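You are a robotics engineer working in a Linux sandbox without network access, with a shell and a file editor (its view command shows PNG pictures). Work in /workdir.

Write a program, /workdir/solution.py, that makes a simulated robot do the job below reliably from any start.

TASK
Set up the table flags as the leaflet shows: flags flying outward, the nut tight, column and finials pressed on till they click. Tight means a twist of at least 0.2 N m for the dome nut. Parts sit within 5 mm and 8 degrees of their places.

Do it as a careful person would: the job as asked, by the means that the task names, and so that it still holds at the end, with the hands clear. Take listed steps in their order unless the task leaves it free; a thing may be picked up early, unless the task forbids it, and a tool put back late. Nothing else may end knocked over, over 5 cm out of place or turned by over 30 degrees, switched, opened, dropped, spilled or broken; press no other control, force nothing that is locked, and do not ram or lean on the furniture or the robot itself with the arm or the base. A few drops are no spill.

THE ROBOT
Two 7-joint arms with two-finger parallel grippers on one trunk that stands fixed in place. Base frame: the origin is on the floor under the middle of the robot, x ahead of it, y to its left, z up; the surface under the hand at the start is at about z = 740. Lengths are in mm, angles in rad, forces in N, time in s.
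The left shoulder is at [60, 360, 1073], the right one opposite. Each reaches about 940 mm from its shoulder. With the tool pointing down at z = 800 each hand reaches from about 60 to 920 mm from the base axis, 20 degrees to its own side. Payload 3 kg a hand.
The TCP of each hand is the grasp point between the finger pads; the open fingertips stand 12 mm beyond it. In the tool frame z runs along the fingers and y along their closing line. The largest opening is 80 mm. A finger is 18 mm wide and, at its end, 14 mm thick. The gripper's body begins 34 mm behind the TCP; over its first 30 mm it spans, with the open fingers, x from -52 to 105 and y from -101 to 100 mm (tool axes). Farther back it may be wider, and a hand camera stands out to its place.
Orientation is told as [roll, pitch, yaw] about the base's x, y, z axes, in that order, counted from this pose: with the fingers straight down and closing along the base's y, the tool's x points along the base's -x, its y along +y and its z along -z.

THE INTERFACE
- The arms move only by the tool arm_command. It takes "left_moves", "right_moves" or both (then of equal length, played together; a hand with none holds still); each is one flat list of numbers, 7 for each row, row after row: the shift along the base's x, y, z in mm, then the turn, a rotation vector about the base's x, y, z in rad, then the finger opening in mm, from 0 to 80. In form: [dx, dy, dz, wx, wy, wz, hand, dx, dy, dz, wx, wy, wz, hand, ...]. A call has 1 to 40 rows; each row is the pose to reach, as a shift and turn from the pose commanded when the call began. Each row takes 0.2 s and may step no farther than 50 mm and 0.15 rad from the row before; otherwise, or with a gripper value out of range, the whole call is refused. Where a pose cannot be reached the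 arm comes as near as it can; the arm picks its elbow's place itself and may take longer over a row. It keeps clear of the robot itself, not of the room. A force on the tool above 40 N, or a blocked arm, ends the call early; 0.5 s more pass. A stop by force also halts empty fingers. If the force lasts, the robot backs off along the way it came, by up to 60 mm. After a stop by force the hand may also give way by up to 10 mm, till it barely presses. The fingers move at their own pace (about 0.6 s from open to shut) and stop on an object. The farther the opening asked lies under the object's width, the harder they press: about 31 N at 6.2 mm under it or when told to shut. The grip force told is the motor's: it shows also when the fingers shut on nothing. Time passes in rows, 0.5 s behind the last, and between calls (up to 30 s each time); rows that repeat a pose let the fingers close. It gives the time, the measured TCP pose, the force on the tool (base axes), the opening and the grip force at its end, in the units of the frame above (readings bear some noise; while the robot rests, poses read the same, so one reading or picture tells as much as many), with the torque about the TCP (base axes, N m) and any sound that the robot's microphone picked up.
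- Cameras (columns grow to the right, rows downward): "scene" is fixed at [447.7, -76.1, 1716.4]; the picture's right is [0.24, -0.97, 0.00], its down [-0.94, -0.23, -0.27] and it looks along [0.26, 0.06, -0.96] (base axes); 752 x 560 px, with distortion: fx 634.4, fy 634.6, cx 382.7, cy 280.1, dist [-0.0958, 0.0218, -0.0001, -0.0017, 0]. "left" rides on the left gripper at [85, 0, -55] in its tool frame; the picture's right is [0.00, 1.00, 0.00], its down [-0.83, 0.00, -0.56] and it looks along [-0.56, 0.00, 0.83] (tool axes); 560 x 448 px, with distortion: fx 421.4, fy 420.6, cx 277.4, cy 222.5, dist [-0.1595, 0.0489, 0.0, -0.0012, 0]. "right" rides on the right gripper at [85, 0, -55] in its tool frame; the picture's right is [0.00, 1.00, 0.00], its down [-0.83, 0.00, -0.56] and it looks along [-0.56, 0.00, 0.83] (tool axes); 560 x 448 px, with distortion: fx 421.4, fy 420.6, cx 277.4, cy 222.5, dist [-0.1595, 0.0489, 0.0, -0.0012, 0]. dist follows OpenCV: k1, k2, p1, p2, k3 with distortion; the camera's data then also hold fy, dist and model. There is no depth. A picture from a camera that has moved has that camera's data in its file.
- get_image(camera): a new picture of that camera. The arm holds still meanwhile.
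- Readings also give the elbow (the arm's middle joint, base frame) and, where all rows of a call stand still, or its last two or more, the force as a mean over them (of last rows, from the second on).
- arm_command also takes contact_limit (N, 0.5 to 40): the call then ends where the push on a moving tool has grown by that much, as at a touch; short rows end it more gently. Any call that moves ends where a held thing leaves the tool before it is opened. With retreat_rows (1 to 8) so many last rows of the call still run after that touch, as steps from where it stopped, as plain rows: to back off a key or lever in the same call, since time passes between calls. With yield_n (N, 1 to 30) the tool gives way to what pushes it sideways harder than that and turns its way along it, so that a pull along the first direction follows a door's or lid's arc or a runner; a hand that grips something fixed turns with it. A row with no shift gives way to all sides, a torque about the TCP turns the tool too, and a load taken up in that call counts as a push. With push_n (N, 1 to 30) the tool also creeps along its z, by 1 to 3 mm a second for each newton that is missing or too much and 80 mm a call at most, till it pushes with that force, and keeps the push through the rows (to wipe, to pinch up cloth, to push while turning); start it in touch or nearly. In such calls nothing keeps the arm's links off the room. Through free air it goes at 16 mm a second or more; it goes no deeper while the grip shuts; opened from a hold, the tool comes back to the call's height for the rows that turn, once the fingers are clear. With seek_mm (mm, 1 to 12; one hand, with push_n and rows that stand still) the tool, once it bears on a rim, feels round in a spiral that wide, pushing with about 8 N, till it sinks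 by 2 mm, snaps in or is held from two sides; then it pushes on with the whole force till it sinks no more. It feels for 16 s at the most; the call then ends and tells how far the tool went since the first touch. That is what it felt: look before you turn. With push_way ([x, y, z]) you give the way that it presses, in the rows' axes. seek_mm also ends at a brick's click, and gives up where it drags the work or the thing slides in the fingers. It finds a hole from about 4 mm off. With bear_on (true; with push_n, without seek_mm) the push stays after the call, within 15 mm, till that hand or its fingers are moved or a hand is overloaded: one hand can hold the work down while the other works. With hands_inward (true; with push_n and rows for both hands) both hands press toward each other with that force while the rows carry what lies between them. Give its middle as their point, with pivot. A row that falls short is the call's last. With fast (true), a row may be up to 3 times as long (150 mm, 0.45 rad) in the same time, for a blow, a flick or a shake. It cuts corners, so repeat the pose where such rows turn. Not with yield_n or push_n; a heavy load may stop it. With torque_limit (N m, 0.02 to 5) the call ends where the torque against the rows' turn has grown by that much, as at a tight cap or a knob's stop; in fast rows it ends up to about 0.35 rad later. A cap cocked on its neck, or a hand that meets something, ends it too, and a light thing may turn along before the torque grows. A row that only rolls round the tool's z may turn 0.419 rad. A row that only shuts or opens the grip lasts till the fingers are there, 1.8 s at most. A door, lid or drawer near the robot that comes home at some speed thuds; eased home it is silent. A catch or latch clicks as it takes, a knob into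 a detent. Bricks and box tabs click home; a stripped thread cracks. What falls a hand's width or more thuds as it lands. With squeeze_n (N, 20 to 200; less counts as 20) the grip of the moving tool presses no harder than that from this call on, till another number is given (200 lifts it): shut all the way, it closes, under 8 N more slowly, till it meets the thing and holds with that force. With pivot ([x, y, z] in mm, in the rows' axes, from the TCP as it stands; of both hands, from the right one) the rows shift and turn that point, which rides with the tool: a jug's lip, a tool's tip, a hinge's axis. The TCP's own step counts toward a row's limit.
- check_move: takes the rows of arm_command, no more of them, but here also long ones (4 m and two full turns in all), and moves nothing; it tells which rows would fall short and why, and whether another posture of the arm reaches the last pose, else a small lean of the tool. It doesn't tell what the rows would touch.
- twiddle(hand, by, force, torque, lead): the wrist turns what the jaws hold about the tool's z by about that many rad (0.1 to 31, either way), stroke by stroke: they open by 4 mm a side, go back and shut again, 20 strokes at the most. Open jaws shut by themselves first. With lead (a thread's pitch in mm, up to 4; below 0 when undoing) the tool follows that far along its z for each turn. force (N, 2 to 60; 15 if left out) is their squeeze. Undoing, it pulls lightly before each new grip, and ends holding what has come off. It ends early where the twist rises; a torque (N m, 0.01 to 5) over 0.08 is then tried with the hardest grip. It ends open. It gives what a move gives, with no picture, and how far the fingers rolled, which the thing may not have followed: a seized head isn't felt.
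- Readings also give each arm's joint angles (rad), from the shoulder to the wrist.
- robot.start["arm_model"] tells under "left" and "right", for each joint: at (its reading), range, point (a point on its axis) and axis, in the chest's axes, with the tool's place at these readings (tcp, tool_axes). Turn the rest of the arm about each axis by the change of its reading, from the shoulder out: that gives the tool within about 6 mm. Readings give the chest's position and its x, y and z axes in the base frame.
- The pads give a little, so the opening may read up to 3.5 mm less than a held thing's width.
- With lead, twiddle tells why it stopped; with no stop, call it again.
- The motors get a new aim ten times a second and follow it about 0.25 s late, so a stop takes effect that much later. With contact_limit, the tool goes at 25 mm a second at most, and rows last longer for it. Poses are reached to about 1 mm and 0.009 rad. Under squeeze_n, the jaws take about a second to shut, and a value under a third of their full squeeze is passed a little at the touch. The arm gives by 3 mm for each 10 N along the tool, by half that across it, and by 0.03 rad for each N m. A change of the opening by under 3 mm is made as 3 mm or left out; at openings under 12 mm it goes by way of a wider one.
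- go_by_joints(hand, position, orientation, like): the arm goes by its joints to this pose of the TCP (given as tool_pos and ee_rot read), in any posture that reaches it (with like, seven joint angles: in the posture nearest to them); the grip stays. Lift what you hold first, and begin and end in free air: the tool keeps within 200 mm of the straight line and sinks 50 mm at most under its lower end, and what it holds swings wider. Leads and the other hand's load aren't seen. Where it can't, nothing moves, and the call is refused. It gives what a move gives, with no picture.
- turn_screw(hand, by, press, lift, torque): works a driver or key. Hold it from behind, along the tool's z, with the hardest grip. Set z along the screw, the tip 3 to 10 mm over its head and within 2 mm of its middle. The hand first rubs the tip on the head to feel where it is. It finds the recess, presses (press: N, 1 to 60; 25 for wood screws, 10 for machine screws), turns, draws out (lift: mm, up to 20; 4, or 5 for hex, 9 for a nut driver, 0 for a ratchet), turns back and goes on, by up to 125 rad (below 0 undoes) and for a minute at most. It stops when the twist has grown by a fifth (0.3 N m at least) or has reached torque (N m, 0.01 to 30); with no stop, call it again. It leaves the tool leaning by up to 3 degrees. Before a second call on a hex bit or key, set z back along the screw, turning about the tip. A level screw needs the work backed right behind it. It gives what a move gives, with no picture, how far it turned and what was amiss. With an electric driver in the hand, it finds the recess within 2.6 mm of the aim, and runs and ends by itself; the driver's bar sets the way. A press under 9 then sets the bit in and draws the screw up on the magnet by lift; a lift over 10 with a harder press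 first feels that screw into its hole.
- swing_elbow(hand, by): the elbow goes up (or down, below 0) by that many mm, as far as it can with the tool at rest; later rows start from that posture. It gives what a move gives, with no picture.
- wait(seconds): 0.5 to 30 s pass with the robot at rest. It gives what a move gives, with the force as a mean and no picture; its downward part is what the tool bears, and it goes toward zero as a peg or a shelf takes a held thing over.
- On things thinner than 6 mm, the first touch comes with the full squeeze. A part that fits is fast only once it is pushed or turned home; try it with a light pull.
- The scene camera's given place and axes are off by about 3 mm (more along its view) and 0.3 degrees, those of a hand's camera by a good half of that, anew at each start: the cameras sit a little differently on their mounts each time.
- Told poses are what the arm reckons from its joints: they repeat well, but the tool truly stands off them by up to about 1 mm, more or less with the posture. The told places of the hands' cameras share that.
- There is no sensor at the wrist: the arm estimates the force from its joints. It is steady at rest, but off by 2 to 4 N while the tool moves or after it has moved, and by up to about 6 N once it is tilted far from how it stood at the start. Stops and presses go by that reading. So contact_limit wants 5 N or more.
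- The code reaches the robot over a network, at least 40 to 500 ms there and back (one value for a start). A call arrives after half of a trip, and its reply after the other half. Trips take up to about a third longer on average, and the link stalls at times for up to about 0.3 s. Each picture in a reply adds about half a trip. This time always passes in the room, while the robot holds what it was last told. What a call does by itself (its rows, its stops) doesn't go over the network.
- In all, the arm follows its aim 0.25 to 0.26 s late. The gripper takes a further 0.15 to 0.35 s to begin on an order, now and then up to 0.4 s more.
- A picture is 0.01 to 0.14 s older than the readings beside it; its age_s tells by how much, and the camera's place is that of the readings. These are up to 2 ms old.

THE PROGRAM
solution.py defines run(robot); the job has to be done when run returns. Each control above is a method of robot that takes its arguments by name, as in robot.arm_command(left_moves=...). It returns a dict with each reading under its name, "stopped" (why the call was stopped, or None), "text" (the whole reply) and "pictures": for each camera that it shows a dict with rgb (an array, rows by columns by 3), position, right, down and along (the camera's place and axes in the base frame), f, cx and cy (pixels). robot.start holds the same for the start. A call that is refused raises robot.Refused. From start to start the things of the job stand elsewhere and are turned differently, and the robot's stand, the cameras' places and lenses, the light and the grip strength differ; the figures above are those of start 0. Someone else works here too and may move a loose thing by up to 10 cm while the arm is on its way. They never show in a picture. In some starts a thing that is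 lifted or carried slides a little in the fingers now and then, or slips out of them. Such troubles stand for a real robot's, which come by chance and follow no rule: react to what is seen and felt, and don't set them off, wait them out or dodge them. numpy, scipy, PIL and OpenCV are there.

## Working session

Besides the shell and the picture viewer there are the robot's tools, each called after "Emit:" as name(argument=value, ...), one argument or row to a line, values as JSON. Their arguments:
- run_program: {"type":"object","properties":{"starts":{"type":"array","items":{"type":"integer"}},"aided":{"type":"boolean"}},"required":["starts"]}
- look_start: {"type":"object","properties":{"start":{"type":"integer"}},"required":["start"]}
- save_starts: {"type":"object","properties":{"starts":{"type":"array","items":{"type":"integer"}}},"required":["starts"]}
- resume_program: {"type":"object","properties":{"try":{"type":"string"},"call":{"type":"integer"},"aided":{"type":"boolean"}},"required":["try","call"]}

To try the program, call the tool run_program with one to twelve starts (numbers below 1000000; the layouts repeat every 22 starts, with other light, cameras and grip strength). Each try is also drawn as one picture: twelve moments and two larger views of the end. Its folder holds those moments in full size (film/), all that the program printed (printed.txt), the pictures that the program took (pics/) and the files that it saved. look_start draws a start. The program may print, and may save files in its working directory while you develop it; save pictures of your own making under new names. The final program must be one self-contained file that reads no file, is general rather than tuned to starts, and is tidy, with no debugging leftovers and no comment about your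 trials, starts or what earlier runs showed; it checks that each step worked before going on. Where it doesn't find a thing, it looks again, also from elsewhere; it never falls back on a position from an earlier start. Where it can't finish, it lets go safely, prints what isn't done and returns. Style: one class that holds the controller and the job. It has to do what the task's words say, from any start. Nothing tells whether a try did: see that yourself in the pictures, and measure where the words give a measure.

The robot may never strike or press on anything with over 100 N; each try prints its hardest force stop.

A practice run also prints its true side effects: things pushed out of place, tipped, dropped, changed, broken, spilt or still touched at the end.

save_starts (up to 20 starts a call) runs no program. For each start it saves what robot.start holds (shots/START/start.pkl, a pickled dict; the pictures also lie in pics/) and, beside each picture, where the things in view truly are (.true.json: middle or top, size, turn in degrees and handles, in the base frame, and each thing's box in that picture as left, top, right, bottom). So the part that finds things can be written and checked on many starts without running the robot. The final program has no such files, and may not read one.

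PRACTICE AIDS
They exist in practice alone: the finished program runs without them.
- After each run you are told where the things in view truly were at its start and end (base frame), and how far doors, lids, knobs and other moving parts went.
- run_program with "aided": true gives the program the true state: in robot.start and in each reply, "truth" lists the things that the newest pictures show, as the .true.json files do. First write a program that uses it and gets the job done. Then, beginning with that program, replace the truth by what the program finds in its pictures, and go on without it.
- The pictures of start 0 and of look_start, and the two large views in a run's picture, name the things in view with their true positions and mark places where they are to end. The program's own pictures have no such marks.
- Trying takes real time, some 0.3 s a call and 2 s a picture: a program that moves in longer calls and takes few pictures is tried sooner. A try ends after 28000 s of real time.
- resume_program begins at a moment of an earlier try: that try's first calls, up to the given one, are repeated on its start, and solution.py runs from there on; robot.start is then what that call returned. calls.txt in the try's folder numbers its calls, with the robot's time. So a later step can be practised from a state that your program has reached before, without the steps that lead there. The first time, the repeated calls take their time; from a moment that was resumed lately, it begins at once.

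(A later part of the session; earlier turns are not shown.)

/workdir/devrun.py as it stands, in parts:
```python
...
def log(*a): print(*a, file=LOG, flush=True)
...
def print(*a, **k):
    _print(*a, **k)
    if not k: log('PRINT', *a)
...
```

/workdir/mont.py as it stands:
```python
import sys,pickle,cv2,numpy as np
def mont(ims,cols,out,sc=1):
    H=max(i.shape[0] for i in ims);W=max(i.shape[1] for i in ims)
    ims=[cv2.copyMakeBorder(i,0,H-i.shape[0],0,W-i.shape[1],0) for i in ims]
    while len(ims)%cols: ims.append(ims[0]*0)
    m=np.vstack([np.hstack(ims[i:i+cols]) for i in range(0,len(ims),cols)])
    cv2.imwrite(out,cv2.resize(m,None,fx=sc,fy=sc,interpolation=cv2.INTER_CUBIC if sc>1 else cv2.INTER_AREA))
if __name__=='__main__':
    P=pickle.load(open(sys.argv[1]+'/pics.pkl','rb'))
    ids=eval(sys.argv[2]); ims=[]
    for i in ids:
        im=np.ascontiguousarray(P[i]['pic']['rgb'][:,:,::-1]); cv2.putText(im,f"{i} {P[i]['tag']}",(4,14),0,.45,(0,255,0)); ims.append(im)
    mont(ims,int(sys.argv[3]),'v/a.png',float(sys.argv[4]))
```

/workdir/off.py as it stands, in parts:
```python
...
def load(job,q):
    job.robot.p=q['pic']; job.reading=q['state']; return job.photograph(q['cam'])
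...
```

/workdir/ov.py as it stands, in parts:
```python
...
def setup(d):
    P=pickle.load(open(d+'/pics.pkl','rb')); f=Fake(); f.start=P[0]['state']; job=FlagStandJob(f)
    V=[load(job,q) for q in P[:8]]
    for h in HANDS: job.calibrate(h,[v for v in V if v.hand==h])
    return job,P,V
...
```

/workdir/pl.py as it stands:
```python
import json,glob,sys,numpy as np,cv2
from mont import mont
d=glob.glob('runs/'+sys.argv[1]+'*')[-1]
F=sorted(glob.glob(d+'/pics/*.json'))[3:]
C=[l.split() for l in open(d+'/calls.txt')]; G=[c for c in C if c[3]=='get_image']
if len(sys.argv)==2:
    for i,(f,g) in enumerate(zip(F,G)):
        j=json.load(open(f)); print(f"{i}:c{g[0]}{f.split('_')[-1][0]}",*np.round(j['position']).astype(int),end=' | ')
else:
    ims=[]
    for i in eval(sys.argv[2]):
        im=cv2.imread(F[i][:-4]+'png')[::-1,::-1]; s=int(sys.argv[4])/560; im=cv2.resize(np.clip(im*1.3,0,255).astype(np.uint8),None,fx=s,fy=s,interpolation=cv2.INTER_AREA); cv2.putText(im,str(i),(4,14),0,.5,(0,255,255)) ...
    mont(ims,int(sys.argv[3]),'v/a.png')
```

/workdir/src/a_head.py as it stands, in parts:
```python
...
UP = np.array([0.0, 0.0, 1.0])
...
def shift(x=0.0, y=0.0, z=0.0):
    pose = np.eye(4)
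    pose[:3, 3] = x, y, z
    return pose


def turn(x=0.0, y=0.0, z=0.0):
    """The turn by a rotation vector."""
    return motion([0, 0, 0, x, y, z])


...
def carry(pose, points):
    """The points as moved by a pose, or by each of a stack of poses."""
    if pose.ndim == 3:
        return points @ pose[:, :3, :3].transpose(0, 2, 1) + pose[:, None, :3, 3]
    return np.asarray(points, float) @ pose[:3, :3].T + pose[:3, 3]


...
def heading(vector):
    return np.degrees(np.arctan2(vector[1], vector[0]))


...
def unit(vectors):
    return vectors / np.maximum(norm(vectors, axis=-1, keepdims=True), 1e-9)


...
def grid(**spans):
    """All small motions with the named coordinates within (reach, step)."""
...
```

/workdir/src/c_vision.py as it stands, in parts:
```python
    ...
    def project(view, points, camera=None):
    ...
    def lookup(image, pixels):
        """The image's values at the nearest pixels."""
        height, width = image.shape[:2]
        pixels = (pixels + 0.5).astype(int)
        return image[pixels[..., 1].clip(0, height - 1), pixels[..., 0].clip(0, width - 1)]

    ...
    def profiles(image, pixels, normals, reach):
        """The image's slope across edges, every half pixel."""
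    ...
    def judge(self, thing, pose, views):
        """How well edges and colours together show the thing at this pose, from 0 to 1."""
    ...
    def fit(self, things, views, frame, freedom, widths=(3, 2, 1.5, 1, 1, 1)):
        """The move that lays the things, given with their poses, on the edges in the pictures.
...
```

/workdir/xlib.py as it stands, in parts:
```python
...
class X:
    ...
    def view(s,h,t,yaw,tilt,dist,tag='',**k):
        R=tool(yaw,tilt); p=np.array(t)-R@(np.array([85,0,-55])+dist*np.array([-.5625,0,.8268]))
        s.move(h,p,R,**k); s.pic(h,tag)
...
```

```bash
cd /workdir && grep -n "left flag\|left finial\|PRINT\|DROP" runs/042_start210/log.txt | cut -c1-230 | sed -n '1,70p'
```

```text
3:DROPS {'left pole': 142.96608834547882}
14:    [25 p8 t63] locate(left flag, [rec,rec]) -> True 1.4s left flag s=0.70 err [0.6 0.4 0.5] -0.4
22:    [25 p8 t63] refresh(left flag, [rec,rec]) -> True  left flag s=0.70 err [0.7 0.5 0.5] -0.5
28:    [25 p8 t63] locate(left finial, [rec,rec]) -> True  left finial s=0.48 err [ 0.8 -1.   0.3] -0.3
106:PRINT the column has slid in the fingers
158:SEATDROP column False
159:PRINT the column slipped out of the fingers
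176:    [230 p40 t483] refresh(left flag, [rec,rec]) -> True  left flag s=0.72 err [0.5 0.1 0.5] -0.2
182:    [230 p40 t483] refresh(left finial, [rec,rec]) -> True  left finial s=0.49 err [1.  0.1 0.3] -0.4
352:DROP left pole [729.4  -4.6 949.4]
353:PRINT the left pole slipped out of the fingers
371:    [446 p68 t987] refresh(left flag, [rec,rec]) -> True  left flag s=0.69 err [ 0.8 -0.4  0.5] -0.5
375:    [446 p68 t987] refresh(left finial, [rec,rec]) -> True  left finial s=0.45 err [0.9 0.1 0.3] 0.3
463:[537 p87 t1236] install(left flag)
464:[537 p87 t1236] pick(left flag, plan(left,4.7,tilt 0))
465:[537 p87 t1236] take_hold(left flag, plan(left,4.7,tilt 0))
467:    [542 p88 t1249] refresh(left flag, [rec]) -> True  left flag s=0.58 err [1.1 1.3 0.5] -0.4
469:    [544 p89 t1252] refresh(left flag, [rec,rec]) -> True  left flag s=0.58 err [1.  1.2 0.5] -0.4
473:[547 p89 t1261] insert(left, left flag, [0. 0. 0.]/-0)
474:    [550 p90 t1268] refit_grip(left, left flag, [rec]) -> False  left flag s=0.59 err [0.9 2.  0.1] 0.2 [1.4, -0.7, 0.6] 0.19 10.8 40.3 [ 671.8   -4.7 1074.2]
475:    [552 p91 t1272] refit_grip(left, left flag, [rec]) -> False  left flag s=0.63 err [ 0.2  1.5 -0.4] -0.2 [0.1, -1.7, 0.7] 0.27 10.8 40.9 [ 728.6   32.1 1067.3]
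476:    [552 p91 t1272] refit_grip(left, left flag, [rec,rec]) -> False 1.7s left flag s=0.60 err [-0.   1.6 -0.4] -0.1 [0.1, -1.7, 0.7] 0.27 10.8 40.9 [ 728.6   32.1 1067.3]
478:    [547 p89 t1261] line_up(left, left flag, [0. 0. 0.]/-0) -> [708.7 -22.7 905.9]/104 3.9s [0.1, -1.7, 0.7] 0.27 10.8 40.9 [ 728.6   32.1 1067.3]
486:    [552 p91 t1272] lower(left, left flag, [708.7 -22.7 905.9]/104) -> 2.97  [0.8, -1.0, 1.8] 0.02 10.8 40.8 [706.5  -8.  972.1]
487:    [559 p92 t1292] refit_grip(left, left flag, [rec]) -> False  left flag s=0.61 err [ 0.7  1.4 -0.2] 0.3 [0.8, -1.0, 1.8] 0.02 10.8 40.8 [706.6  -7.5 972.1]
490:    [562 p93 t1298] refresh(left flag, [rec]) -> True  left flag s=0.54 err [ 1.9 -0.7 -1.9] -0.2
518:[589 p99 t1358] install(left finial)
519:[589 p99 t1358] pick(left finial, plan(left,12.5,tilt 0))
520:[589 p99 t1358] take_hold(left finial, plan(left,12.5,tilt 0))
522:    [595 p100 t1373] refresh(left finial, [rec]) -> True  left finial s=0.52 err [-0.3  0.9  0.3] 0.4
524:    [597 p101 t1376] refresh(left finial, [rec,rec]) -> True  left finial s=0.55 err [-0.3  0.8  0.3] -0.2
528:[600 p101 t1382] insert(left, left finial, [ 0. -0.  0.]/-150)
529:    [604 p102 t1394] refit_grip(left, left finial, [rec]) -> False  left finial s=0.40 err [ 0.5  1.6 -0.6] -0.1 [-0.1, -1.3, 0.3] 0.25 12.4 40.7 [ 679.   -18.9 1026.2]
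530:    [606 p103 t1397] refit_grip(left, left finial, [rec]) -> False  left finial s=0.38 err [-0.2  1.3 -0.7] -0.3 [-1.4, -2.1, 2.8] 0.21 12.4 41.1 [ 726.2   27.9 1017.1]
531:    [606 p103 t1397] refit_grip(left, left finial, [rec,rec]) -> False  left finial s=0.40 err [-0.1  1.2 -0.8] -0.3 [-1.4, -2.1, 2.8] 0.21 12.4 41.1 [ 726.2   27.9 1017.1]
533:    [600 p101 t1382] line_up(left, left finial, [ 0. -0.  0.]/-150) -> [705.2  -4.1 981.6]/-45 2.3s [-1.4, -2.1, 2.8] 0.21 12.4 41.1 [ 726.2   27.9 1017.1]
539:    [606 p103 t1397] lower(left, left finial, [705.2  -4.1 981.6]/-45) -> 12.09  [0.5, -1.5, 2.3] 0.06 12.4 41.0 [ 703.9    2.3 1008.3]
540:    [610 p103 t1409] press(left, left finial, [705.2  -4.1 981.6]/-45, 8) -> False  [0.3, -0.2, 9.8] 0.1 12.4 41.0 [ 703.     1.7 1008.4]
541:    [618 p104 t1417] refit_grip(left, left finial, [rec]) -> False  left finial s=0.41 err [-0.2  0.7 -0.7] -0.2 [1.1, -1.2, 1.2] 0.02 12.4 40.9 [ 702.3    5.2 1014.1]
547:    [618 p104 t1417] lower(left, left finial, [706.1  -5.  981.9]/-45) -> 12.69  [0.6, 0.3, 1.7] 0.1 12.4 41.4 [ 704.6    1.2 1009.1]
548:    [622 p104 t1425] press(left, left finial, [706.1  -5.  981.9]/-45, 8) -> False  [-1.3, 1.8, 10.9] 0.12 12.4 41.3 [ 704.8    1.3 1009. ]
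549:    [631 p105 t1434] refit_grip(left, left finial, [rec]) -> False  left finial s=0.38 err [-0.1  1.5 -0.8] -0.1 [-0.7, -0.6, 0.5] 0.14 12.4 41.1 [ 703.4    4.  1012.9]
555:    [631 p105 t1434] lower(left, left finial, [704.3  -3.2 981.3]/-45) -> 12.20  [0.7, -1.5, 2.2] 0.2 12.4 40.3 [ 702.7    3.3 1007.9]
556:    [635 p105 t1441] press(left, left finial, [704.3  -3.2 981.3]/-45, 8) -> False  [0.6, 0.6, 9.7] 0.05 12.4 40.9 [ 702.8    2.6 1008.1]
557:    [643 p106 t1449] refit_grip(left, left finial, [rec]) -> False  left finial s=0.39 err [-0.1  1.7 -0.7] -0.2 [1.0, -0.9, 1.0] 0.15 12.4 40.4 [ 700.4    6.2 1014.1]
563:    [643 p106 t1449] lower(left, left finial, [706.1  -3.2 981.4]/-45) -> 12.32  [-0.8, -1.4, 1.7] 0.29 12.4 41.3 [ 705.3    3.8 1008.1]
564:    [647 p106 t1457] press(left, left finial, [706.1  -3.2 981.4]/-45, 8) -> False  [-1.0, 0.1, 10.1] 0.2 12.4 41.1 [ 704.5    3.  1008.1]
565:    [655 p107 t1465] refit_grip(left, left finial, [rec]) -> False  left finial s=0.41 err [ 0.6  1.7 -0.6] -0.1 [1.0, -1.6, 0.6] 0.17 12.4 40.9 [ 703.1    6.2 1013.2]
571:    [655 p107 t1465] lower(left, left finial, [704.2  -5.  981.8]/-45) -> 11.79  [0.4, -0.5, 2.4] 0.18 12.4 41.0 [ 703.2    2.2 1007.8]
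572:    [659 p107 t1473] press(left, left finial, [704.2  -5.  981.8]/-45, 8) -> False  [-0.1, 2.0, 10.8] 0.12 12.4 41.3 [ 703.9    1.  1008.2]
573:    [668 p108 t1482] refit_grip(left, left finial, [rec]) -> False  left finial s=0.38 err [-0.3  1.2 -1.1] -0.5 [1.1, -1.1, 1.0] -0.05 12.4 41.2 [ 700.2    3.7 1013.7]
574:    [670 p109 t1485] refit_grip(left, left finial, [rec]) -> False  left finial s=0.40 err [ 0.4  1.3 -0.9] -0.5 [1.1, -1.4, 0.6] 0.08 12.4 40.7 [ 677.9  -17.2 1025.9]
575:    [672 p110 t1488] refit_grip(left, left finial, [rec]) -> False  left finial s=0.35 err [ 0.2  1.1 -1.1] 0.1 [-0.6, -1.5, 1.5] 0.19 12.3 41.0 [ 727.5   29.7 1017. ]
576:    [672 p110 t1488] refit_grip(left, left finial, [rec,rec]) -> False  left finial s=0.25 err [-0.1  1.2 -1.6] 0.0 [-0.6, -1.5, 1.5] 0.19 12.3 41.0 [ 727.5   29.7 1017. ]
578:    [668 p108 t1482] line_up(left, left finial, [ 0. -0.  0.]/-150) -> [704.2  -4.5 981.6]/-45 2.2s [-0.6, -1.5, 1.5] 0.19 12.3 41.0 [ 727.5   29.7 1017. ]
584:    [672 p110 t1488] lower(left, left finial, [704.2  -4.5 981.6]/-45) -> 11.22  [0.8, -0.3, 1.8] 0.21 12.3 41.1 [ 703.4    1.9 1007.1]
585:    [676 p110 t1501] press(left, left finial, [704.2  -4.5 981.6]/-45, 8) -> False  [-0.4, 2.6, 11.2] 0.06 12.3 41.3 [ 703.2    1.5 1006.8]
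586:    [685 p111 t1510] refit_grip(left, left finial, [rec]) -> False  left finial s=0.38 err [ 0.3  0.7 -0.6] -0.4 [0.8, 0.1, 1.5] 0.15 12.3 40.5 [ 700.6    4.4 1013.4]
592:    [685 p111 t1510] lower(left, left finial, [706.   -6.4 982.2]/-45) -> 11.99  [0.2, -1.7, 1.7] 0.12 12.3 40.9 [ 703.8    0.4 1007.8]
593:    [689 p111 t1518] press(left, left finial, [706.   -6.4 982.2]/-45, 8) -> False  [-0.1, 1.0, 10.8] 0.18 12.3 40.9 [ 703.9   -0.6 1007.9]
594:    [698 p112 t1527] refit_grip(left, left finial, [rec]) -> False  left finial s=0.37 err [ 0.5  0.8 -0.6] -0.3 [0.0, -0.9, 1.8] 0.21 12.3 41.3 [ 702.8    2.4 1013.5]
600:    [698 p112 t1527] lower(left, left finial, [702.3  -2.6 981.1]/-45) -> 12.36  [0.2, -1.8, 1.5] 0.19 12.3 40.8 [ 700.8    4.3 1007.1]
601:    [702 p112 t1535] press(left, left finial, [702.3  -2.6 981.1]/-45, 8) -> False  [-0.1, 1.3, 10.8] 0.17 12.3 41.0 [ 701.3    2.9 1007.1]
602:    [711 p113 t1544] refit_grip(left, left finial, [rec]) -> False  left finial s=0.39 err [ 0.6  0.9 -0.9] -0.3 [0.3, -1.0, 1.4] 0.16 12.3 41.0 [ 698.9    6.5 1012.2]
608:    [711 p113 t1544] lower(left, left finial, [707.2  -7.5 982.5]/-45) -> 11.55  [1.3, -1.4, 1.9] 0.16 12.3 41.0 [ 704.8   -0.4 1007.6]
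609:    [715 p113 t1553] press(left, left finial, [707.2  -7.5 982.5]/-45, 8) -> False  [0.8, 0.3, 10.2] 0.15 12.3 41.5 [ 705.4   -0.8 1007.7]
610:    [724 p114 t1562] refit_grip(left, left finial, [rec]) -> False  left finial s=0.37 err [ 0.5  1.3 -0.9] -0.1 [0.9, -1.2, 0.2] 0.08 12.3 41.4 [ 703.7    0.9 1014.2]
616:    [724 p114 t1562] lower(left, left finial, [701.1  -1.4 980.7]/-45) -> 12.46  [1.4, -1.5, 1.6] 0.18 12.3 41.3 [ 700.1    5.3 1006.9]
617:    [728 p114 t1570] press(left, left finial, [701.1  -1.4 980.7]/-45, 8) -> False  [-0.5, 0.6, 10.7] 0.21 12.3 40.8 [ 700.9    5.5 1006.8]
618:    [737 p115 t1580] refit_grip(left, left finial, [rec]) -> False  left finial s=0.37 err [ 0.7  0.4 -1.5] -0.1 [0.4, -1.7, 1.2] 0.01 12.3 40.7 [ 697.     7.  1011.6]
```

```bash
cd /workdir && sed -n '352,353p;378,447p' runs/042_start210/log.txt | grep -v "set_fingers(\(left\|right\), 80" | cut -c1-200; sed -n '478,491p' runs/042_start210/log.txt | cut -c1-200;  python3 pl.py 042_start210 "[92,101,102,103]" 2 560
```

```text
DROP left pole [729.4  -4.6 949.4]
PRINT the left pole slipped out of the fingers
    [446 p68 t987] find_again(left pole, [rec,rec]) -> True 26.9s left pole s=0.78 err [ 3.  -2.1 -5.5] -0.2
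[455 p70 t1042] hold_out(left pole)
[455 p70 t1042] set_aside(left pole)
[455 p70 t1042] pick(left pole, plan(left,6.2,tilt 80))
[455 p70 t1042] take_hold(left pole, plan(left,6.2,tilt 80))
    [455 p70 t1042] set_fingers(left, 16) -> None  [1.1, -0.8, 0.7] 0.13 16.0 0.1 [673.9  64.9 884.2]
    [458 p71 t1060] refresh(left pole, [rec]) -> True  left pole s=0.68 err [ 1.7 -2.7 -5.5] -0.4
    [458 p71 t1060] feel(left, [693.3  51.8 775.3]/109, 10, 4) -> False  [0.3, -0.2, 1.3] 0.15 16.0 0.0 [693.   51.9 775.5]
    [460 p72 t1063] refresh(left pole, [rec,rec]) -> True  left pole s=0.67 err [ 1.7 -2.8 -5.5] -0.3
    [460 p72 t1063] feel(left, [692.4  54.4 755.5]/109, 10, 4) -> False  [0.9, -0.4, 2.2] 0.17 16.0 0.1 [692.7  54.5 755.3]
    [461 p72 t1066] set_fingers(left, 0) -> None  [0.4, -0.2, 2.2] 0.14 5.0 41.0 [692.7  54.5 755.5]
    [462 p72 t1068] feel(left, [692.7  54.5 791.5]/109, 20, 3) -> False  [1.4, -0.3, -0.7] 0.12 5.0 40.9 [692.8  54.5 791.6]
[463 p72 t1071] put_down(left, left pole, [600.1 244.7 749.8]/90)
   ! 466 ["stopped in row 28 (left hand): the force on the tool changed by as much as was asked; the commanded pose now lies on the row's line, as far along as the tool got"]
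    [465 p72 t1077] feel(left, [600.1 125.2 745.7]/90, 7, 1.50) -> True  [0.3, 0.1, 1.7] 0.11 5.0 41.2 [600.3 125.5 753.8]
[466 p72 t1083] let_go(left, 16, [600.3 116.1 797.8]/90)
    [466 p72 t1083] set_fingers(left, 16) -> None  [0.5, 0.4, 1.4] 0.14 16.0 0.1 [600.3 125.6 753.8]
    [469 p73 t1087] refresh(left pole, [rec]) -> True  left pole s=0.53 err [ 0.5 -1.4 -0.6] -0.1
[469 p73 t1087] hold_out(left pole)
[469 p73 t1087] pick(left pole, plan(left,16.0,tilt 80))
[469 p73 t1087] take_hold(left pole, plan(left,16.0,tilt 80))
    [469 p73 t1087] set_fingers(left, 23) -> None  [-0.9, 0.1, -0.2] -0.03 23.0 0.0 [600.3 115.7 796.9]
    [472 p74 t1091] refresh(left pole, [rec]) -> True  left pole s=0.57 err [ 0.3 -1.1 -0.6] 0.4
    [472 p74 t1091] feel(left, [600.3 146.3 774.1]/90, 10, 4) -> False  [-0.2, -0.6, 1.1] 0.05 23.0 0.1 [600.6 146.1 774.7]
    [474 p75 t1094] refresh(left pole, [rec,rec]) -> True  left pole s=0.54 err [ 0.5 -1.2 -0.6] 0.0
    [474 p75 t1094] feel(left, [600.5 150.5 754.6]/90, 10, 4) -> False  [0.9, -0.4, 2.4] 0.15 23.0 0.0 [600.4 150.6 754.4]
    [475 p75 t1097] set_fingers(left, 0) -> None  [0.8, -0.2, 2.4] 0.14 11.9 41.5 [600.4 150.6 754.4]
    [476 p75 t1098] feel(left, [600.4 150.6 790.4]/90, 20, 3) -> False  [0.6, -0.6, -0.2] 0.13 11.9 40.6 [600.3 150.5 790.1]
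[479 p75 t1111] install(left pole)
[479 p75 t1111] pick(left pole, plan(right,3.6,tilt 0))
[479 p75 t1111] take_hold(left pole, plan(right,3.6,tilt 0))
    [479 p75 t1111] set_fingers(right, 22) -> None  [0.1, -1.2, 0.7] 0.01 22.0 0.0 [ 380.1 -360.1 1089. ]
    [483 p76 t1120] refresh(left pole, [rec]) -> True  left pole s=0.48 err [ 0.8 -0.3  1. ] -0.1
    [483 p76 t1120] feel(right, [ 559.1   -9.2 1071.5]/-105, 10, 4) -> False  [0.6, 1.2, 0.2] 0.09 22.0 0.1 [ 559.2   -9.5 1072.1]
    [485 p77 t1122] refresh(left pole, [rec,rec]) -> True  left pole s=0.50 err [ 0.7 -0.1  1. ] -0.1
    [485 p77 t1122] feel(right, [ 559.1   -8.4 1051.5]/-105, 10, 4) -> False  [1.6, -0.8, 0.9] 0.07 22.0 0.1 [ 559.1   -8.6 1050.9]
    [486 p77 t1125] set_fingers(right, 0) -> None  [1.6, -0.9, 0.9] 0.08 5.2 41.3 [ 559.    -8.6 1051.1]
    [487 p77 t1127] set_fingers(left, 26.90) -> None  [2.1, -1.2, 1.8] -0.18 26.9 0.1 [559.1  -0.2 981.9]
[488 p77 t1129] withdraw(left)
[500 p77 t1160] insert(right, left pole, [0. 0. 0.]/-75)
    [502 p78 t1165] refit_grip(right, left pole, [rec]) -> False  left pole s=0.59 err [ 0.8 -0.1  0.9] 0.5 [0.0, -1.1, -0.5] 0.16 5.3 41.2 [ 718.2  -30.8 1024.6]
    [504 p79 t1169] refit_grip(right, left pole, [rec]) -> False  left pole s=0.55 err [ 1.3 -0.7  1.6] 0.5 [0.3, -2.0, 0.4] 0.21 5.3 41.0 [ 686.7   27.5 1010.3]
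    [504 p79 t1169] refit_grip(right, left pole, [rec,rec]) -> False  left pole s=0.58 err [ 1.3 -0.7  1.6] 0.5 [0.3, -2.0, 0.4] 0.21 5.3 41.0 [ 686.7   27.5 1010.3]
    [504 p79 t1169] refresh(yoke, [rec,rec]) -> True  yoke s=0.75 err [ 1.3 -0.5 -0.7] -0.2
    [500 p77 t1160] line_up(right, left pole, [0. 0. 0.]/-75) -> [713.6 -45.  808.6]/29 1.9s [0.3, -2.0, 0.4] 0.21 5.3 41.0 [ 686.7   27.5 1010.3]
    [504 p79 t1169] feel(right, [ 703.1   -3.2 1011.4]/-152, 9) -> False  [1.1, -0.1, 0.0] 0.16 5.3 41.1 [ 703.4   -2.7 1010.8]
    [505 p79 t1175] feel(right, [ 703.2   -3.8 1008.5]/-152, 9) -> False  [0.3, -1.0, -0.5] 0.17 5.3 41.2 [ 703.4   -4.1 1008.9]
    [506 p79 t1176] feel(right, [ 703.3   -4.2 1006.5]/-152, 9) -> False  [0.6, -0.8, 0.4] 0.22 5.3 41.3 [ 703.5   -4.1 1006.1]
    [507 p79 t1178] feel(right, [703.7  -5.8 998.7]/-152, 7, 1) -> False  [0.6, -0.4, -0.4] 0.21 5.3 41.3 [704.   -5.9 998.4]
    [508 p79 t1180] feel(right, [704.9 -10.6 975.2]/-152, 7, 4) -> False  [1.5, -1.7, 1.4] 0.14 5.3 41.2 [704.7 -10.9 975.1]
    [509 p79 t1182] feel(right, [705.3 -12.  968.8]/-152, 7, 1) -> False  [1.2, 1.3, 3.5] 0.18 5.3 40.8 [704.8 -11.2 971.6]
    [504 p79 t1169] lower(right, left pole, [713.6 -45.  808.6]/29) -> 1.42  [1.2, 1.3, 3.5] 0.18 5.3 40.8 [704.8 -11.2 971.6]
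    [511 p80 t1184] refit_grip(right, left pole, [rec]) -> False  left pole s=0.55 err [0.4 0.1 1.1] -0.2 [1.2, 1.3, 3.5] 0.18 5.3 40.8 [704.9 -11.3 971.7]
[511 p80 t1184] let_go(right, 22, [ 702.8   -2.8 1012.8]/-151)
    [511 p80 t1184] set_fingers(right, 22) -> None  [0.2, -0.4, 0.4] 0.19 22.3 0.1 [705.1 -11.6 969.6]
    [514 p81 t1189] refresh(left pole, [rec]) -> True  left pole s=0.52 err [ 1.8 -0.2 -0.8] -0.2
[514 p81 t1189] install(right pole)
[514 p81 t1189] pick(right pole, plan(right,3.3,tilt 0))
[514 p81 t1189] take_hold(right pole, plan(right,3.3,tilt 0))
    [514 p81 t1189] set_fingers(right, 22) -> None  [-0.7, -1.1, -0.9] 0.18 22.3 0.1 [ 702.3   -2.8 1012.3]
    [517 p82 t1196] refresh(right pole, [rec]) -> True  right pole s=0.48 err [ 0.1 -1.  -0. ] 0.2
    [517 p82 t1196] feel(right, [ 803.1 -228.8  937.4]/-163, 10, 4) -> False  [1.2, -0.7, 1.4] 0.1 22.3 0.1 [ 803.5 -229.1  938. ]
    [519 p83 t1199] refresh(right pole, [rec,rec]) -> True  right pole s=0.51 err [ 0.2 -0.9 -0. ] 0.2
    [519 p83 t1199] feel(right, [ 803.  -228.3  917.4]/-163, 10, 4) -> False  [-0.7, -2.2, -0.1] 0.07 22.3 0.1 [ 802.7 -227.9  917.2]
    [520 p83 t1201] set_fingers(right, 0) -> None  [-0.9, -1.7, 0.0] 0.08 5.2 40.8 [ 802.7 -227.9  916.9]
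    [521 p83 t1203] feel(right, [ 803.  -228.7  952.9]/-163, 20, 3) -> False  [0.3, -2.3, -1.9] 0.12 5.2 40.7 [ 802.9 -228.6  953.5]
[522 p83 t1206] insert(right, right pole, [0. 0. 0.]/90)
    [524 p84 t1209] refit_grip(right, right pole, [rec]) -> False  right pole s=0.61 err [ 0.5 -0.9 -0.7] -0.3 [0.8, -2.3, -2.7] -0.08 5.2 40.7 [ 753.4 -207.9 1008.9]
    [547 p89 t1261] line_up(left, left flag, [0. 0. 0.]/-0) -> [708.7 -22.7 905.9]/104 3.9s [0.1, -1.7, 0.7] 0.27 10.8 40.9 [ 728.6   32.1 1067.3]
    [552 p91 t1272] feel(left, [ 700.9   13.3 1064.5]/125, 9) -> False  [1.2, -1.4, 1.0] 0.16 10.8 41.2 [ 700.8   13.4 1065.5]
    [553 p91 t1279] feel(left, [ 701.    12.7 1061.6]/125, 9) -> False  [0.3, -1.5, 1.4] 0.21 10.8 40.7 [ 701.4   12.8 1061.6]
    [554 p91 t1281] feel(left, [ 701.1   12.2 1059.6]/125, 9) -> False  [-0.2, -1.2, 1.8] 0.06 10.8 41.6 [ 700.7   12.2 1059.6]
    [555 p91 t1282] feel(left, [ 701.5   10.4 1051.8]/125, 7, 1) -> False  [0.4, -0.9, 2.5] 0.2 10.8 41.2 [ 701.5   10.2 1051.6]
    [556 p91 t1284] feel(left, [705.4  -7.4 973.9]/125, 7, 4) -> False  [-0.2, -1.3, 1.4] 0.2 10.8 41.1 [705.6  -7.3 974. ]
   ! 558 ["stopped in row 7 (left hand): the force on the tool changed by as much as was asked; the commanded pose now lies on the row's line, as far along as the tool got"]
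    [557 p91 t1290] feel(left, [705.7  -8.8 967.6]/125, 7, 1) -> True  [0.8, -1.0, 1.8] 0.02 10.8 40.8 [706.5  -8.  972.1]
    [552 p91 t1272] lower(left, left flag, [708.7 -22.7 905.9]/104) -> 2.97  [0.8, -1.0, 1.8] 0.02 10.8 40.8 [706.5  -8.  972.1]
    [559 p92 t1292] refit_grip(left, left flag, [rec]) -> False  left flag s=0.61 err [ 0.7  1.4 -0.2] 0.3 [0.8, -1.0, 1.8] 0.02 10.8 40.8 [706.6  -7.5 972.1]
[559 p92 t1292] let_go(left, 28, [ 704.6    1.8 1013. ]/125)
    [559 p92 t1292] set_fingers(left, 28) -> None  [0.7, -1.2, 1.0] 0.04 27.8 0.2 [706.7  -7.5 972.2]
    [562 p93 t1298] refresh(left flag, [rec]) -> True  left flag s=0.54 err [ 1.9 -0.7 -1.9] -0.2
[562 p93 t1298] install(right flag)
```

View /workdir/v/a.png

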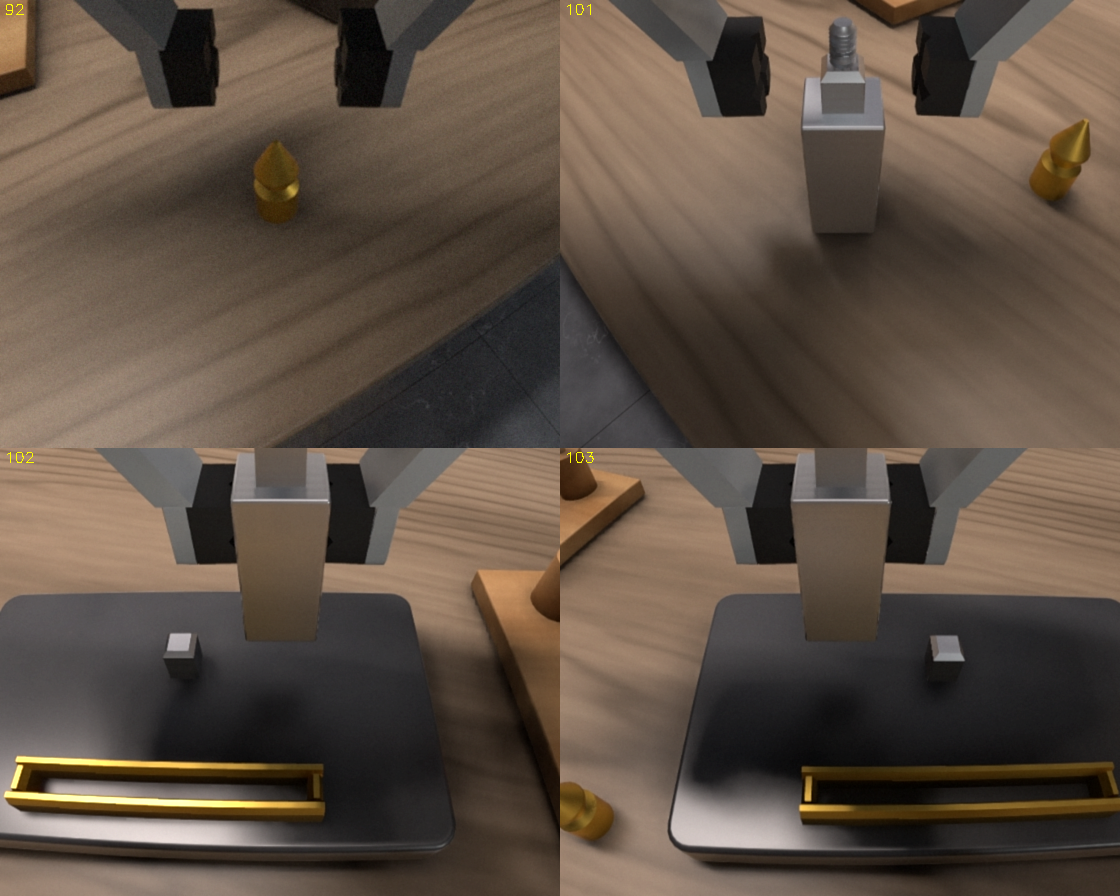

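```bash
cd /workdir && cat pl.py; ls runs/042_start210/pics | grep png | sort -n | sed -n '66,110p' | tr '\n' ' '; cat off.py; cat ov.py | head -40
```

```text
import json,glob,sys,numpy as np,cv2
from mont import mont
d=glob.glob('runs/'+sys.argv[1]+'*')[-1]
F=sorted(glob.glob(d+'/pics/*.json'))[3:]
C=[l.split() for l in open(d+'/calls.txt')]; G=[c for c in C if c[3]=='get_image']
if len(sys.argv)==2:
    for i,(f,g) in enumerate(zip(F,G)):
        j=json.load(open(f)); print(f"{i}:c{g[0]}{f.split('_')[-1][0]}",*np.round(j['position']).astype(int),end=' | ')
else:
    ims=[]
    for i in eval(sys.argv[2]):
        im=cv2.imread(F[i][:-4]+'png')[::-1,::-1]; s=int(sys.argv[4])/560; im=cv2.resize(np.clip(im*1.3,0,255).astype(np.uint8),None,fx=s,fy=s,interpolation=cv2.INTER_AREA); cv2.putText(im,str(i),(4,14),0,.5,(0,255,255)); ims.append(im)
    mont(ims,int(sys.argv[3]),'v/a.png')
478_left.png 480_left.png 487_right.png 489_right.png 492_right.png 495_right.png 503_left.png 505_left.png 508_left.png 510_left.png 519_left.png 522_left.png 525_left.png 534_right.png 536_right.png 554_right.png 556_right.png 563_right.png 566_right.png 569_right.png 571_right.png 576_right.png 579_right.png 587_right.png 590_right.png 595_left.png 597_left.png 603_left.png 605_left.png 613_left.png 616_left.png 622_right.png 624_right.png 631_right.png 633_right.png 640_right.png 644_right.png 650_left.png 652_left.png 659_left.png 661_left.png 673_left.png 687_left.png 699_left.png 711_left.png import pickle,glob,time,sys
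exec(''.join(open(f).read() for f in sorted(glob.glob('src/*.py')))+open('devlib.py').read())
from mont import mont
np.set_printoptions(precision=2,suppress=True,linewidth=200)
class Fake:
    start={}
    def get_image(s,camera): return {'pictures':{camera:s.p}}
def load(job,q):
    job.robot.p=q['pic']; job.reading=q['state']; return job.photograph(q['cam'])
def overlay(job,view,items,size=400,crop=True,gain=1.5):
    uv=np.concatenate([job.edges_seen(t,p,view,2.5)[1] for t,p in items]); uv=uv[job.lookup(view.open,uv)>0]
    h,w=view.rgb.shape[:2]
    x0,y0,x1,y1=(*np.maximum(uv.min(0)-12,0).astype(int),*np.minimum(uv.max(0)+12,[w,h]).astype(int)) if crop and len(uv) else (0,0,w,h)
    sc=size/max(x1-x0,y1-y0)
    rgb=view.rgb*gain*100/job.table_colour[view.hand].mean(); rgb=rgb*(1-(view.open[...,None]==0)*np.array([0,.3,0]))
    im=cv2.resize(np.clip(rgb[y0:y1,x0:x1,::-1],0,255).astype(np.uint8),None,fx=sc,fy=sc,interpolation=cv2.INTER_CUBIC)
    for u in (uv-[x0,y0]+.5)*sc-.5: cv2.circle(im,tuple(np.round(u).astype(int).tolist()),int(sc>2),(0,255,0),-1)
    return np.ascontiguousarray(im[::-1,::-1])
from off import *
# usage: ov.py RUN ids [names] : overlays with the poses as they stood at the next picture
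def setup(d):
    P=pickle.load(open(d+'/pics.pkl','rb')); f=Fake(); f.start=P[0]['state']; job=FlagStandJob(f)
    V=[load(job,q) for q in P[:8]]
    for h in HANDS: job.calibrate(h,[v for v in V if v.hand==h])
    return job,P,V
def at(job,P,i,nxt=1):
    q=P[i]; v=load(job,q); n=P[min(max(i+nxt,8),len(P)-1)]
    for k,t in job.things.items(): t.pose=(q if k in(q['held'],n['held']) else n)['poses'][k]
    return v
if __name__=='__main__':
    d=glob.glob('runs/'+sys.argv[1]+'*')[-1]; job,P,V=setup(d); ims=[]
    for x in eval(sys.argv[2]):
        i,names=(x,None) if isinstance(x,int) else (x[0],x[1:])
        v=at(job,P,i); im=overlay(job,v,[(t,t.pose) for t in job.known() if not names or t.name in names],int(sys.argv[4]),bool(names),1.3)
        cv2.putText(im,f"{i} {P[i]['tag']}",(4,14),0,.5,(0,255,255)); ims.append(im)
    mont(ims,int(sys.argv[3]),'v/a.png')
```

```bash
cd /workdir && sed -i "s/F=sorted(glob.glob(d+'\/pics\/\*.json'))\[3:\]/F=sorted(glob.glob(d+'\/pics\/*.json'),key=lambda f:int(f.split('\/')[-1].split('_')[0]))[3:]/" pl.py && python3 pl.py 042_start210 "[68,69,72,73,75,76,77,80,101]" 3 460
```

```text
(no output)
```

View /workdir/v/a.png

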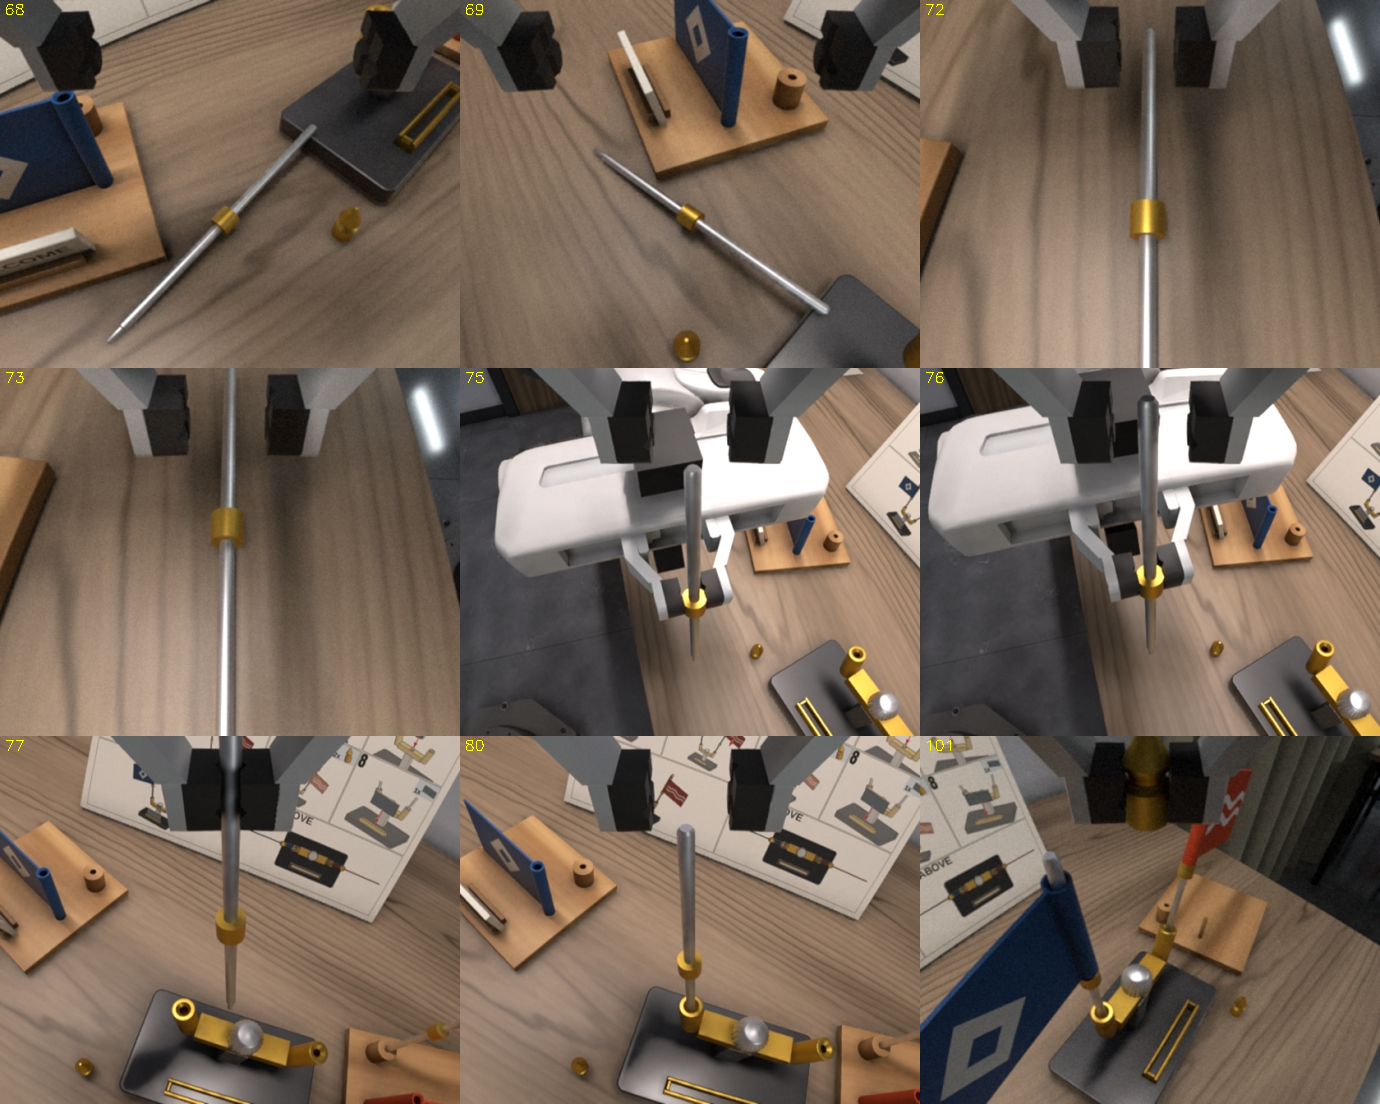

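```bash
cd /workdir && grep -l "find_again(\(left\|right\) pole" runs/*/log.txt | while read f; do d=$(dirname $f); echo "$d $(ls $d/pics.pkl 2>/dev/null | wc -l) $(grep -o "p[0-9]* t[0-9]*\] find_again(\(left\|right\) pole" $f | sed 's/ t.*(/ /' | tr '\n' ',') $(grep -c 'set up' $f)"; done
```

```text
runs/027_start113 1 p43 left pole, 1
runs/027_start117 1 p20 right pole,p100 right pole,p109 right pole,p118 right pole,p127 right pole, 0
runs/030_start123 1 p34 right pole, 1
runs/030_start14 1 p59 right pole, 1
runs/031_start114 1 p71 right pole, 1
runs/034_start112 1 p43 right pole, 0
runs/034_start116 1 p55 right pole, 1
runs/034_start118 1 p57 left pole, 1
runs/034_start21 1 p60 right pole,p75 right pole, 0
runs/042_start113 1 p88 left pole,p101 left pole,p113 left pole,p127 left pole, 1
runs/042_start210 1 p68 left pole, 0
```

```bash
cd /workdir && cat > ends.py <<'E'
from ov import *
FLIP=shift(z=188)@turn(x=180)
def step(job,pose,view,end=183,shaft=171):
    patch=carry(turn(z=heading(carry(inv(pose),view.pose[:3,3]))),grid(y=(2.8,0.4),z=(3,1))[:,:3])
    pts=[carry(pose,patch+z*UP) for z in (end,shaft)]
    a,b=(job.project(view,p) for p in pts)
    if not job.lookup(view.open,np.r_[a,b]).all(): return np.nan
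    return norm(job.lookup(view.tones,a)-job.lookup(view.tones,b),axis=1).mean()
if __name__=='__main__':
  import re
  for f in sorted(glob.glob('runs/*/log.txt')):
    L=re.findall(r'p(\d+) t\d+\] find_again\((\w+ pole)',open(f).read())
    if not L: continue
    d=f[:-8]; job,P,V=setup(d)
    for p,name in L:
        p=int(p); out=[]
        if p+2>=len(P) or P[p+2]['poses'][name] is None: continue
        for i in range(p,min(p+12,len(P)-1)):
            pose=P[max(i+1,p+2)]['poses'][name] if P[i+1]['held']!=name else P[i]['poses'][name]
            if pose is None: break
            v=load(job,P[i]); a,b=step(job,pose,v),step(job,pose@FLIP,v)
            if not np.isnan([a,b]).all(): out.append(f"{i}{'u' if pose[2,2]>.9 else 'l'} {a:.2f}/{b:.2f}".replace('nan','-'))
        print(d[5:],name[0],' | '.join(out))
E
python3 ends.py
```

```text
Traceback (most recent call last):
  File "/workdir/ends.py", line 14, in <module>
    d=f[:-8]; job,P,V=setup(d)
                      ~~~~~^^^
  File "/workdir/ov.py", line 4, in setup
    P=pickle.load(open(d+'/pics.pkl','rb')); f=Fake(); f.start=P[0]['state']; job=FlagStandJob(f)
                                                                                  ~~~~~~~~~~~~^^^
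  File "<string>", line 190, in __init__
AttributeError: 'Fake' object has no attribute 'Refused'
```

```bash
cd /workdir && sed -i 's/^    start={}$/    start={}; Refused=KeyError/' off.py && python3 ends.py
```

```text
027_start113 l 45u -/1.99 | 46u -/0.17
027_start117 r 27u -/1.31 | 30u -/2.97 | 31u 0.71/0.48
030_start123 r 42u 0.55/2.72 | 43u -/2.29 | 44u -/2.41 | 45u -/2.86
030_start14 r 59u -/1.61 | 60u 1.41/1.95 | 61u -/0.26 | 62u -/0.34 | 63u -/1.61 | 64u 1.56/3.53 | 67u -/0.26 | 68u 0.69/0.30 | 69u -/0.66 | 70u -/0.49
031_start114 r 71l 1.37/0.33 | 72l 1.29/0.43 | 73l 1.34/- | 75u 2.63/0.24 | 76u 1.53/0.18 | 77u -/0.21 | 78u -/0.45 | 79u -/6.00 | 80u 1.48/3.68
034_start112 r 43l 1.06/0.61 | 44l 1.10/0.54 | 49l 1.05/0.46 | 50l -/1.02 | 51l -/0.74 | 52l 1.36/0.52
034_start116 r 55l 0.93/0.41 | 56l -/0.63 | 57l 0.49/- | 59u 0.57/0.21 | 60u 0.70/0.14 | 61u -/0.21 | 62u -/0.54 | 63u -/0.87 | 64u 0.83/-
034_start118 l 58u 1.22/1.26 | 59u -/0.34 | 60u -/0.32 | 61u -/1.70 | 62u 1.88/1.31 | 65u 1.62/0.56 | 66u -/0.66 | 67u -/0.93 | 68u 0.67/0.76
034_start21 r 60l 1.03/0.63 | 61l -/0.24 | 62l 1.05/0.22 | 64l 1.03/0.52 | 65l 0.26/-
034_start21 r 75l 1.57/0.69 | 76l 1.34/0.60 | 77l 0.39/-
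042_start113 l 88l 1.47/1.79 | 89l -/0.76 | 90l -/0.38
042_start113 l 101l 1.59/0.91 | 102l -/0.80 | 103l 0.19/-
042_start113 l 113l 1.85/0.40 | 114l -/0.24 | 115l 0.64/- | 117u 0.68/0.17
042_start113 l 127l 1.32/0.54 | 128l -/0.46 | 129l 1.55/- | 131l 1.60/- | 132l 0.52/- | 134u 1.64/0.22 | 135u 1.73/0.20 | 136u -/0.50 | 137u -/0.18 | 138u -/2.74
042_start210 l 68l 0.48/1.49 | 69l 0.70/1.21 | 70l 0.40/- | 72l 0.32/- | 73l 0.30/- | 75u 0.79/0.06 | 76u 1.19/0.10 | 77u -/0.15 | 78u -/0.19 | 79u -/4.50
```

```bash
cd /workdir && cat > ends2.py <<'E'
from ends import *
import re
def strip(job,pose,view):
    g=grid(y=(6,0.25),z=(16,0.25))[:,:3]
    px=job.project(view,carry(pose@turn(z=heading(carry(inv(pose),view.pose[:3,3]))),g+179*UP)).reshape(49,129,2)
    return cv2.remap(np.clip(view.rgb[...,::-1]*1.3,0,255).astype(np.uint8)*view.open[...,None],px.astype(np.float32),None,cv2.INTER_CUBIC)
def flank(job,pose,view,z):
    pts=carry(pose@turn(z=heading(carry(inv(pose),view.pose[:3,3]))),np.r_[grid(z=(3,1))[:,:3]+[0,3.1,z],grid(z=(3,1))[:,:3]+[0,-3.1,z]])
    px=job.project(view,pts); n=unit((px[6]-px[0])[::-1]*[1,-1])
    if not job.lookup(view.open,px).all(): return np.nan
    return norm(job.profiles(view.tones,px,np.tile(n,(14,1)),0)[1][:,1],axis=1).mean()
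rows=[]
for f in sorted(glob.glob('runs/*/log.txt')):
    L=re.findall(r'p(\d+) t\d+\] find_again\((\w+ pole)',open(f).read())
    if not L: continue
    d=f[:-8]; job,P,V=setup(d)
    for p,name in L:
        p=int(p)
        if p+2>=len(P) or P[p+2]['poses'][name] is None or P[p+2]['poses'][name][2,2]>.7: continue
        pose=P[p+2]['poses'][name]; vs=[load(job,P[i]) for i in (p,p+1)]; t=job.things[name]
        fl=job.fit([(t,pose@FLIP)],vs,pose@shift(z=94),(2,2,2,2,2,.01))@pose@FLIP
        print(d[5:],p,'judge %.3f %.3f'%(job.judge(t,pose,vs),job.judge(t,fl,vs)),'step',[f"{step(job,pose,v):.2f}/{step(job,pose@FLIP,v):.2f}" for v in vs],'flank',[f"{flank(job,pose,v,183)/flank(job,pose,v,171):.2f}/{flank(job,pose@FLIP,v,183)/flank(job,pose@FLIP,v,171):.2f}" for v in vs])
        rows.append(np.hstack([np.pad(strip(job,q,v),((2,2),(2,2),(0,0))) for q in (pose,pose@FLIP) for v in vs]))
cv2.imwrite('v/a.png',cv2.resize(np.vstack(rows),None,fx=1.6,fy=1.6))
E
python3 ends2.py
```

```text
031_start114 71 judge 0.618 0.639 step ['1.37/0.33', '1.29/0.43'] flank ['0.56/0.73', '0.31/0.79']
034_start112 43 judge 0.604 0.569 step ['1.06/0.61', '1.10/0.54'] flank ['1.32/1.84', '0.44/0.64']
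034_start116 55 judge 0.531 0.532 step ['0.93/0.41', 'nan/0.63'] flank ['0.45/0.63', 'nan/0.57']
034_start21 60 judge 0.526 0.533 step ['1.03/0.63', 'nan/0.24'] flank ['1.14/0.84', 'nan/1.38']
034_start21 75 judge 0.484 0.434 step ['1.57/0.69', '1.34/0.60'] flank ['0.17/0.38', '1.16/1.88']
042_start113 88 judge 0.430 0.463 step ['1.47/1.79', 'nan/0.76'] flank ['0.25/0.03', 'nan/1.09']
042_start113 101 judge 0.541 0.564 step ['1.59/0.91', 'nan/0.80'] flank ['0.33/0.63', 'nan/0.42']
042_start113 113 judge 0.572 0.540 step ['1.85/0.40', 'nan/0.24'] flank ['0.11/0.71', 'nan/1.00']
042_start113 127 judge 0.628 0.635 step ['1.32/0.54', 'nan/0.46'] flank ['0.29/0.64', 'nan/0.79']
042_start210 68 judge 0.588 0.583 step ['0.48/1.49', '0.70/1.21'] flank ['1.34/0.57', '1.46/0.41']
```

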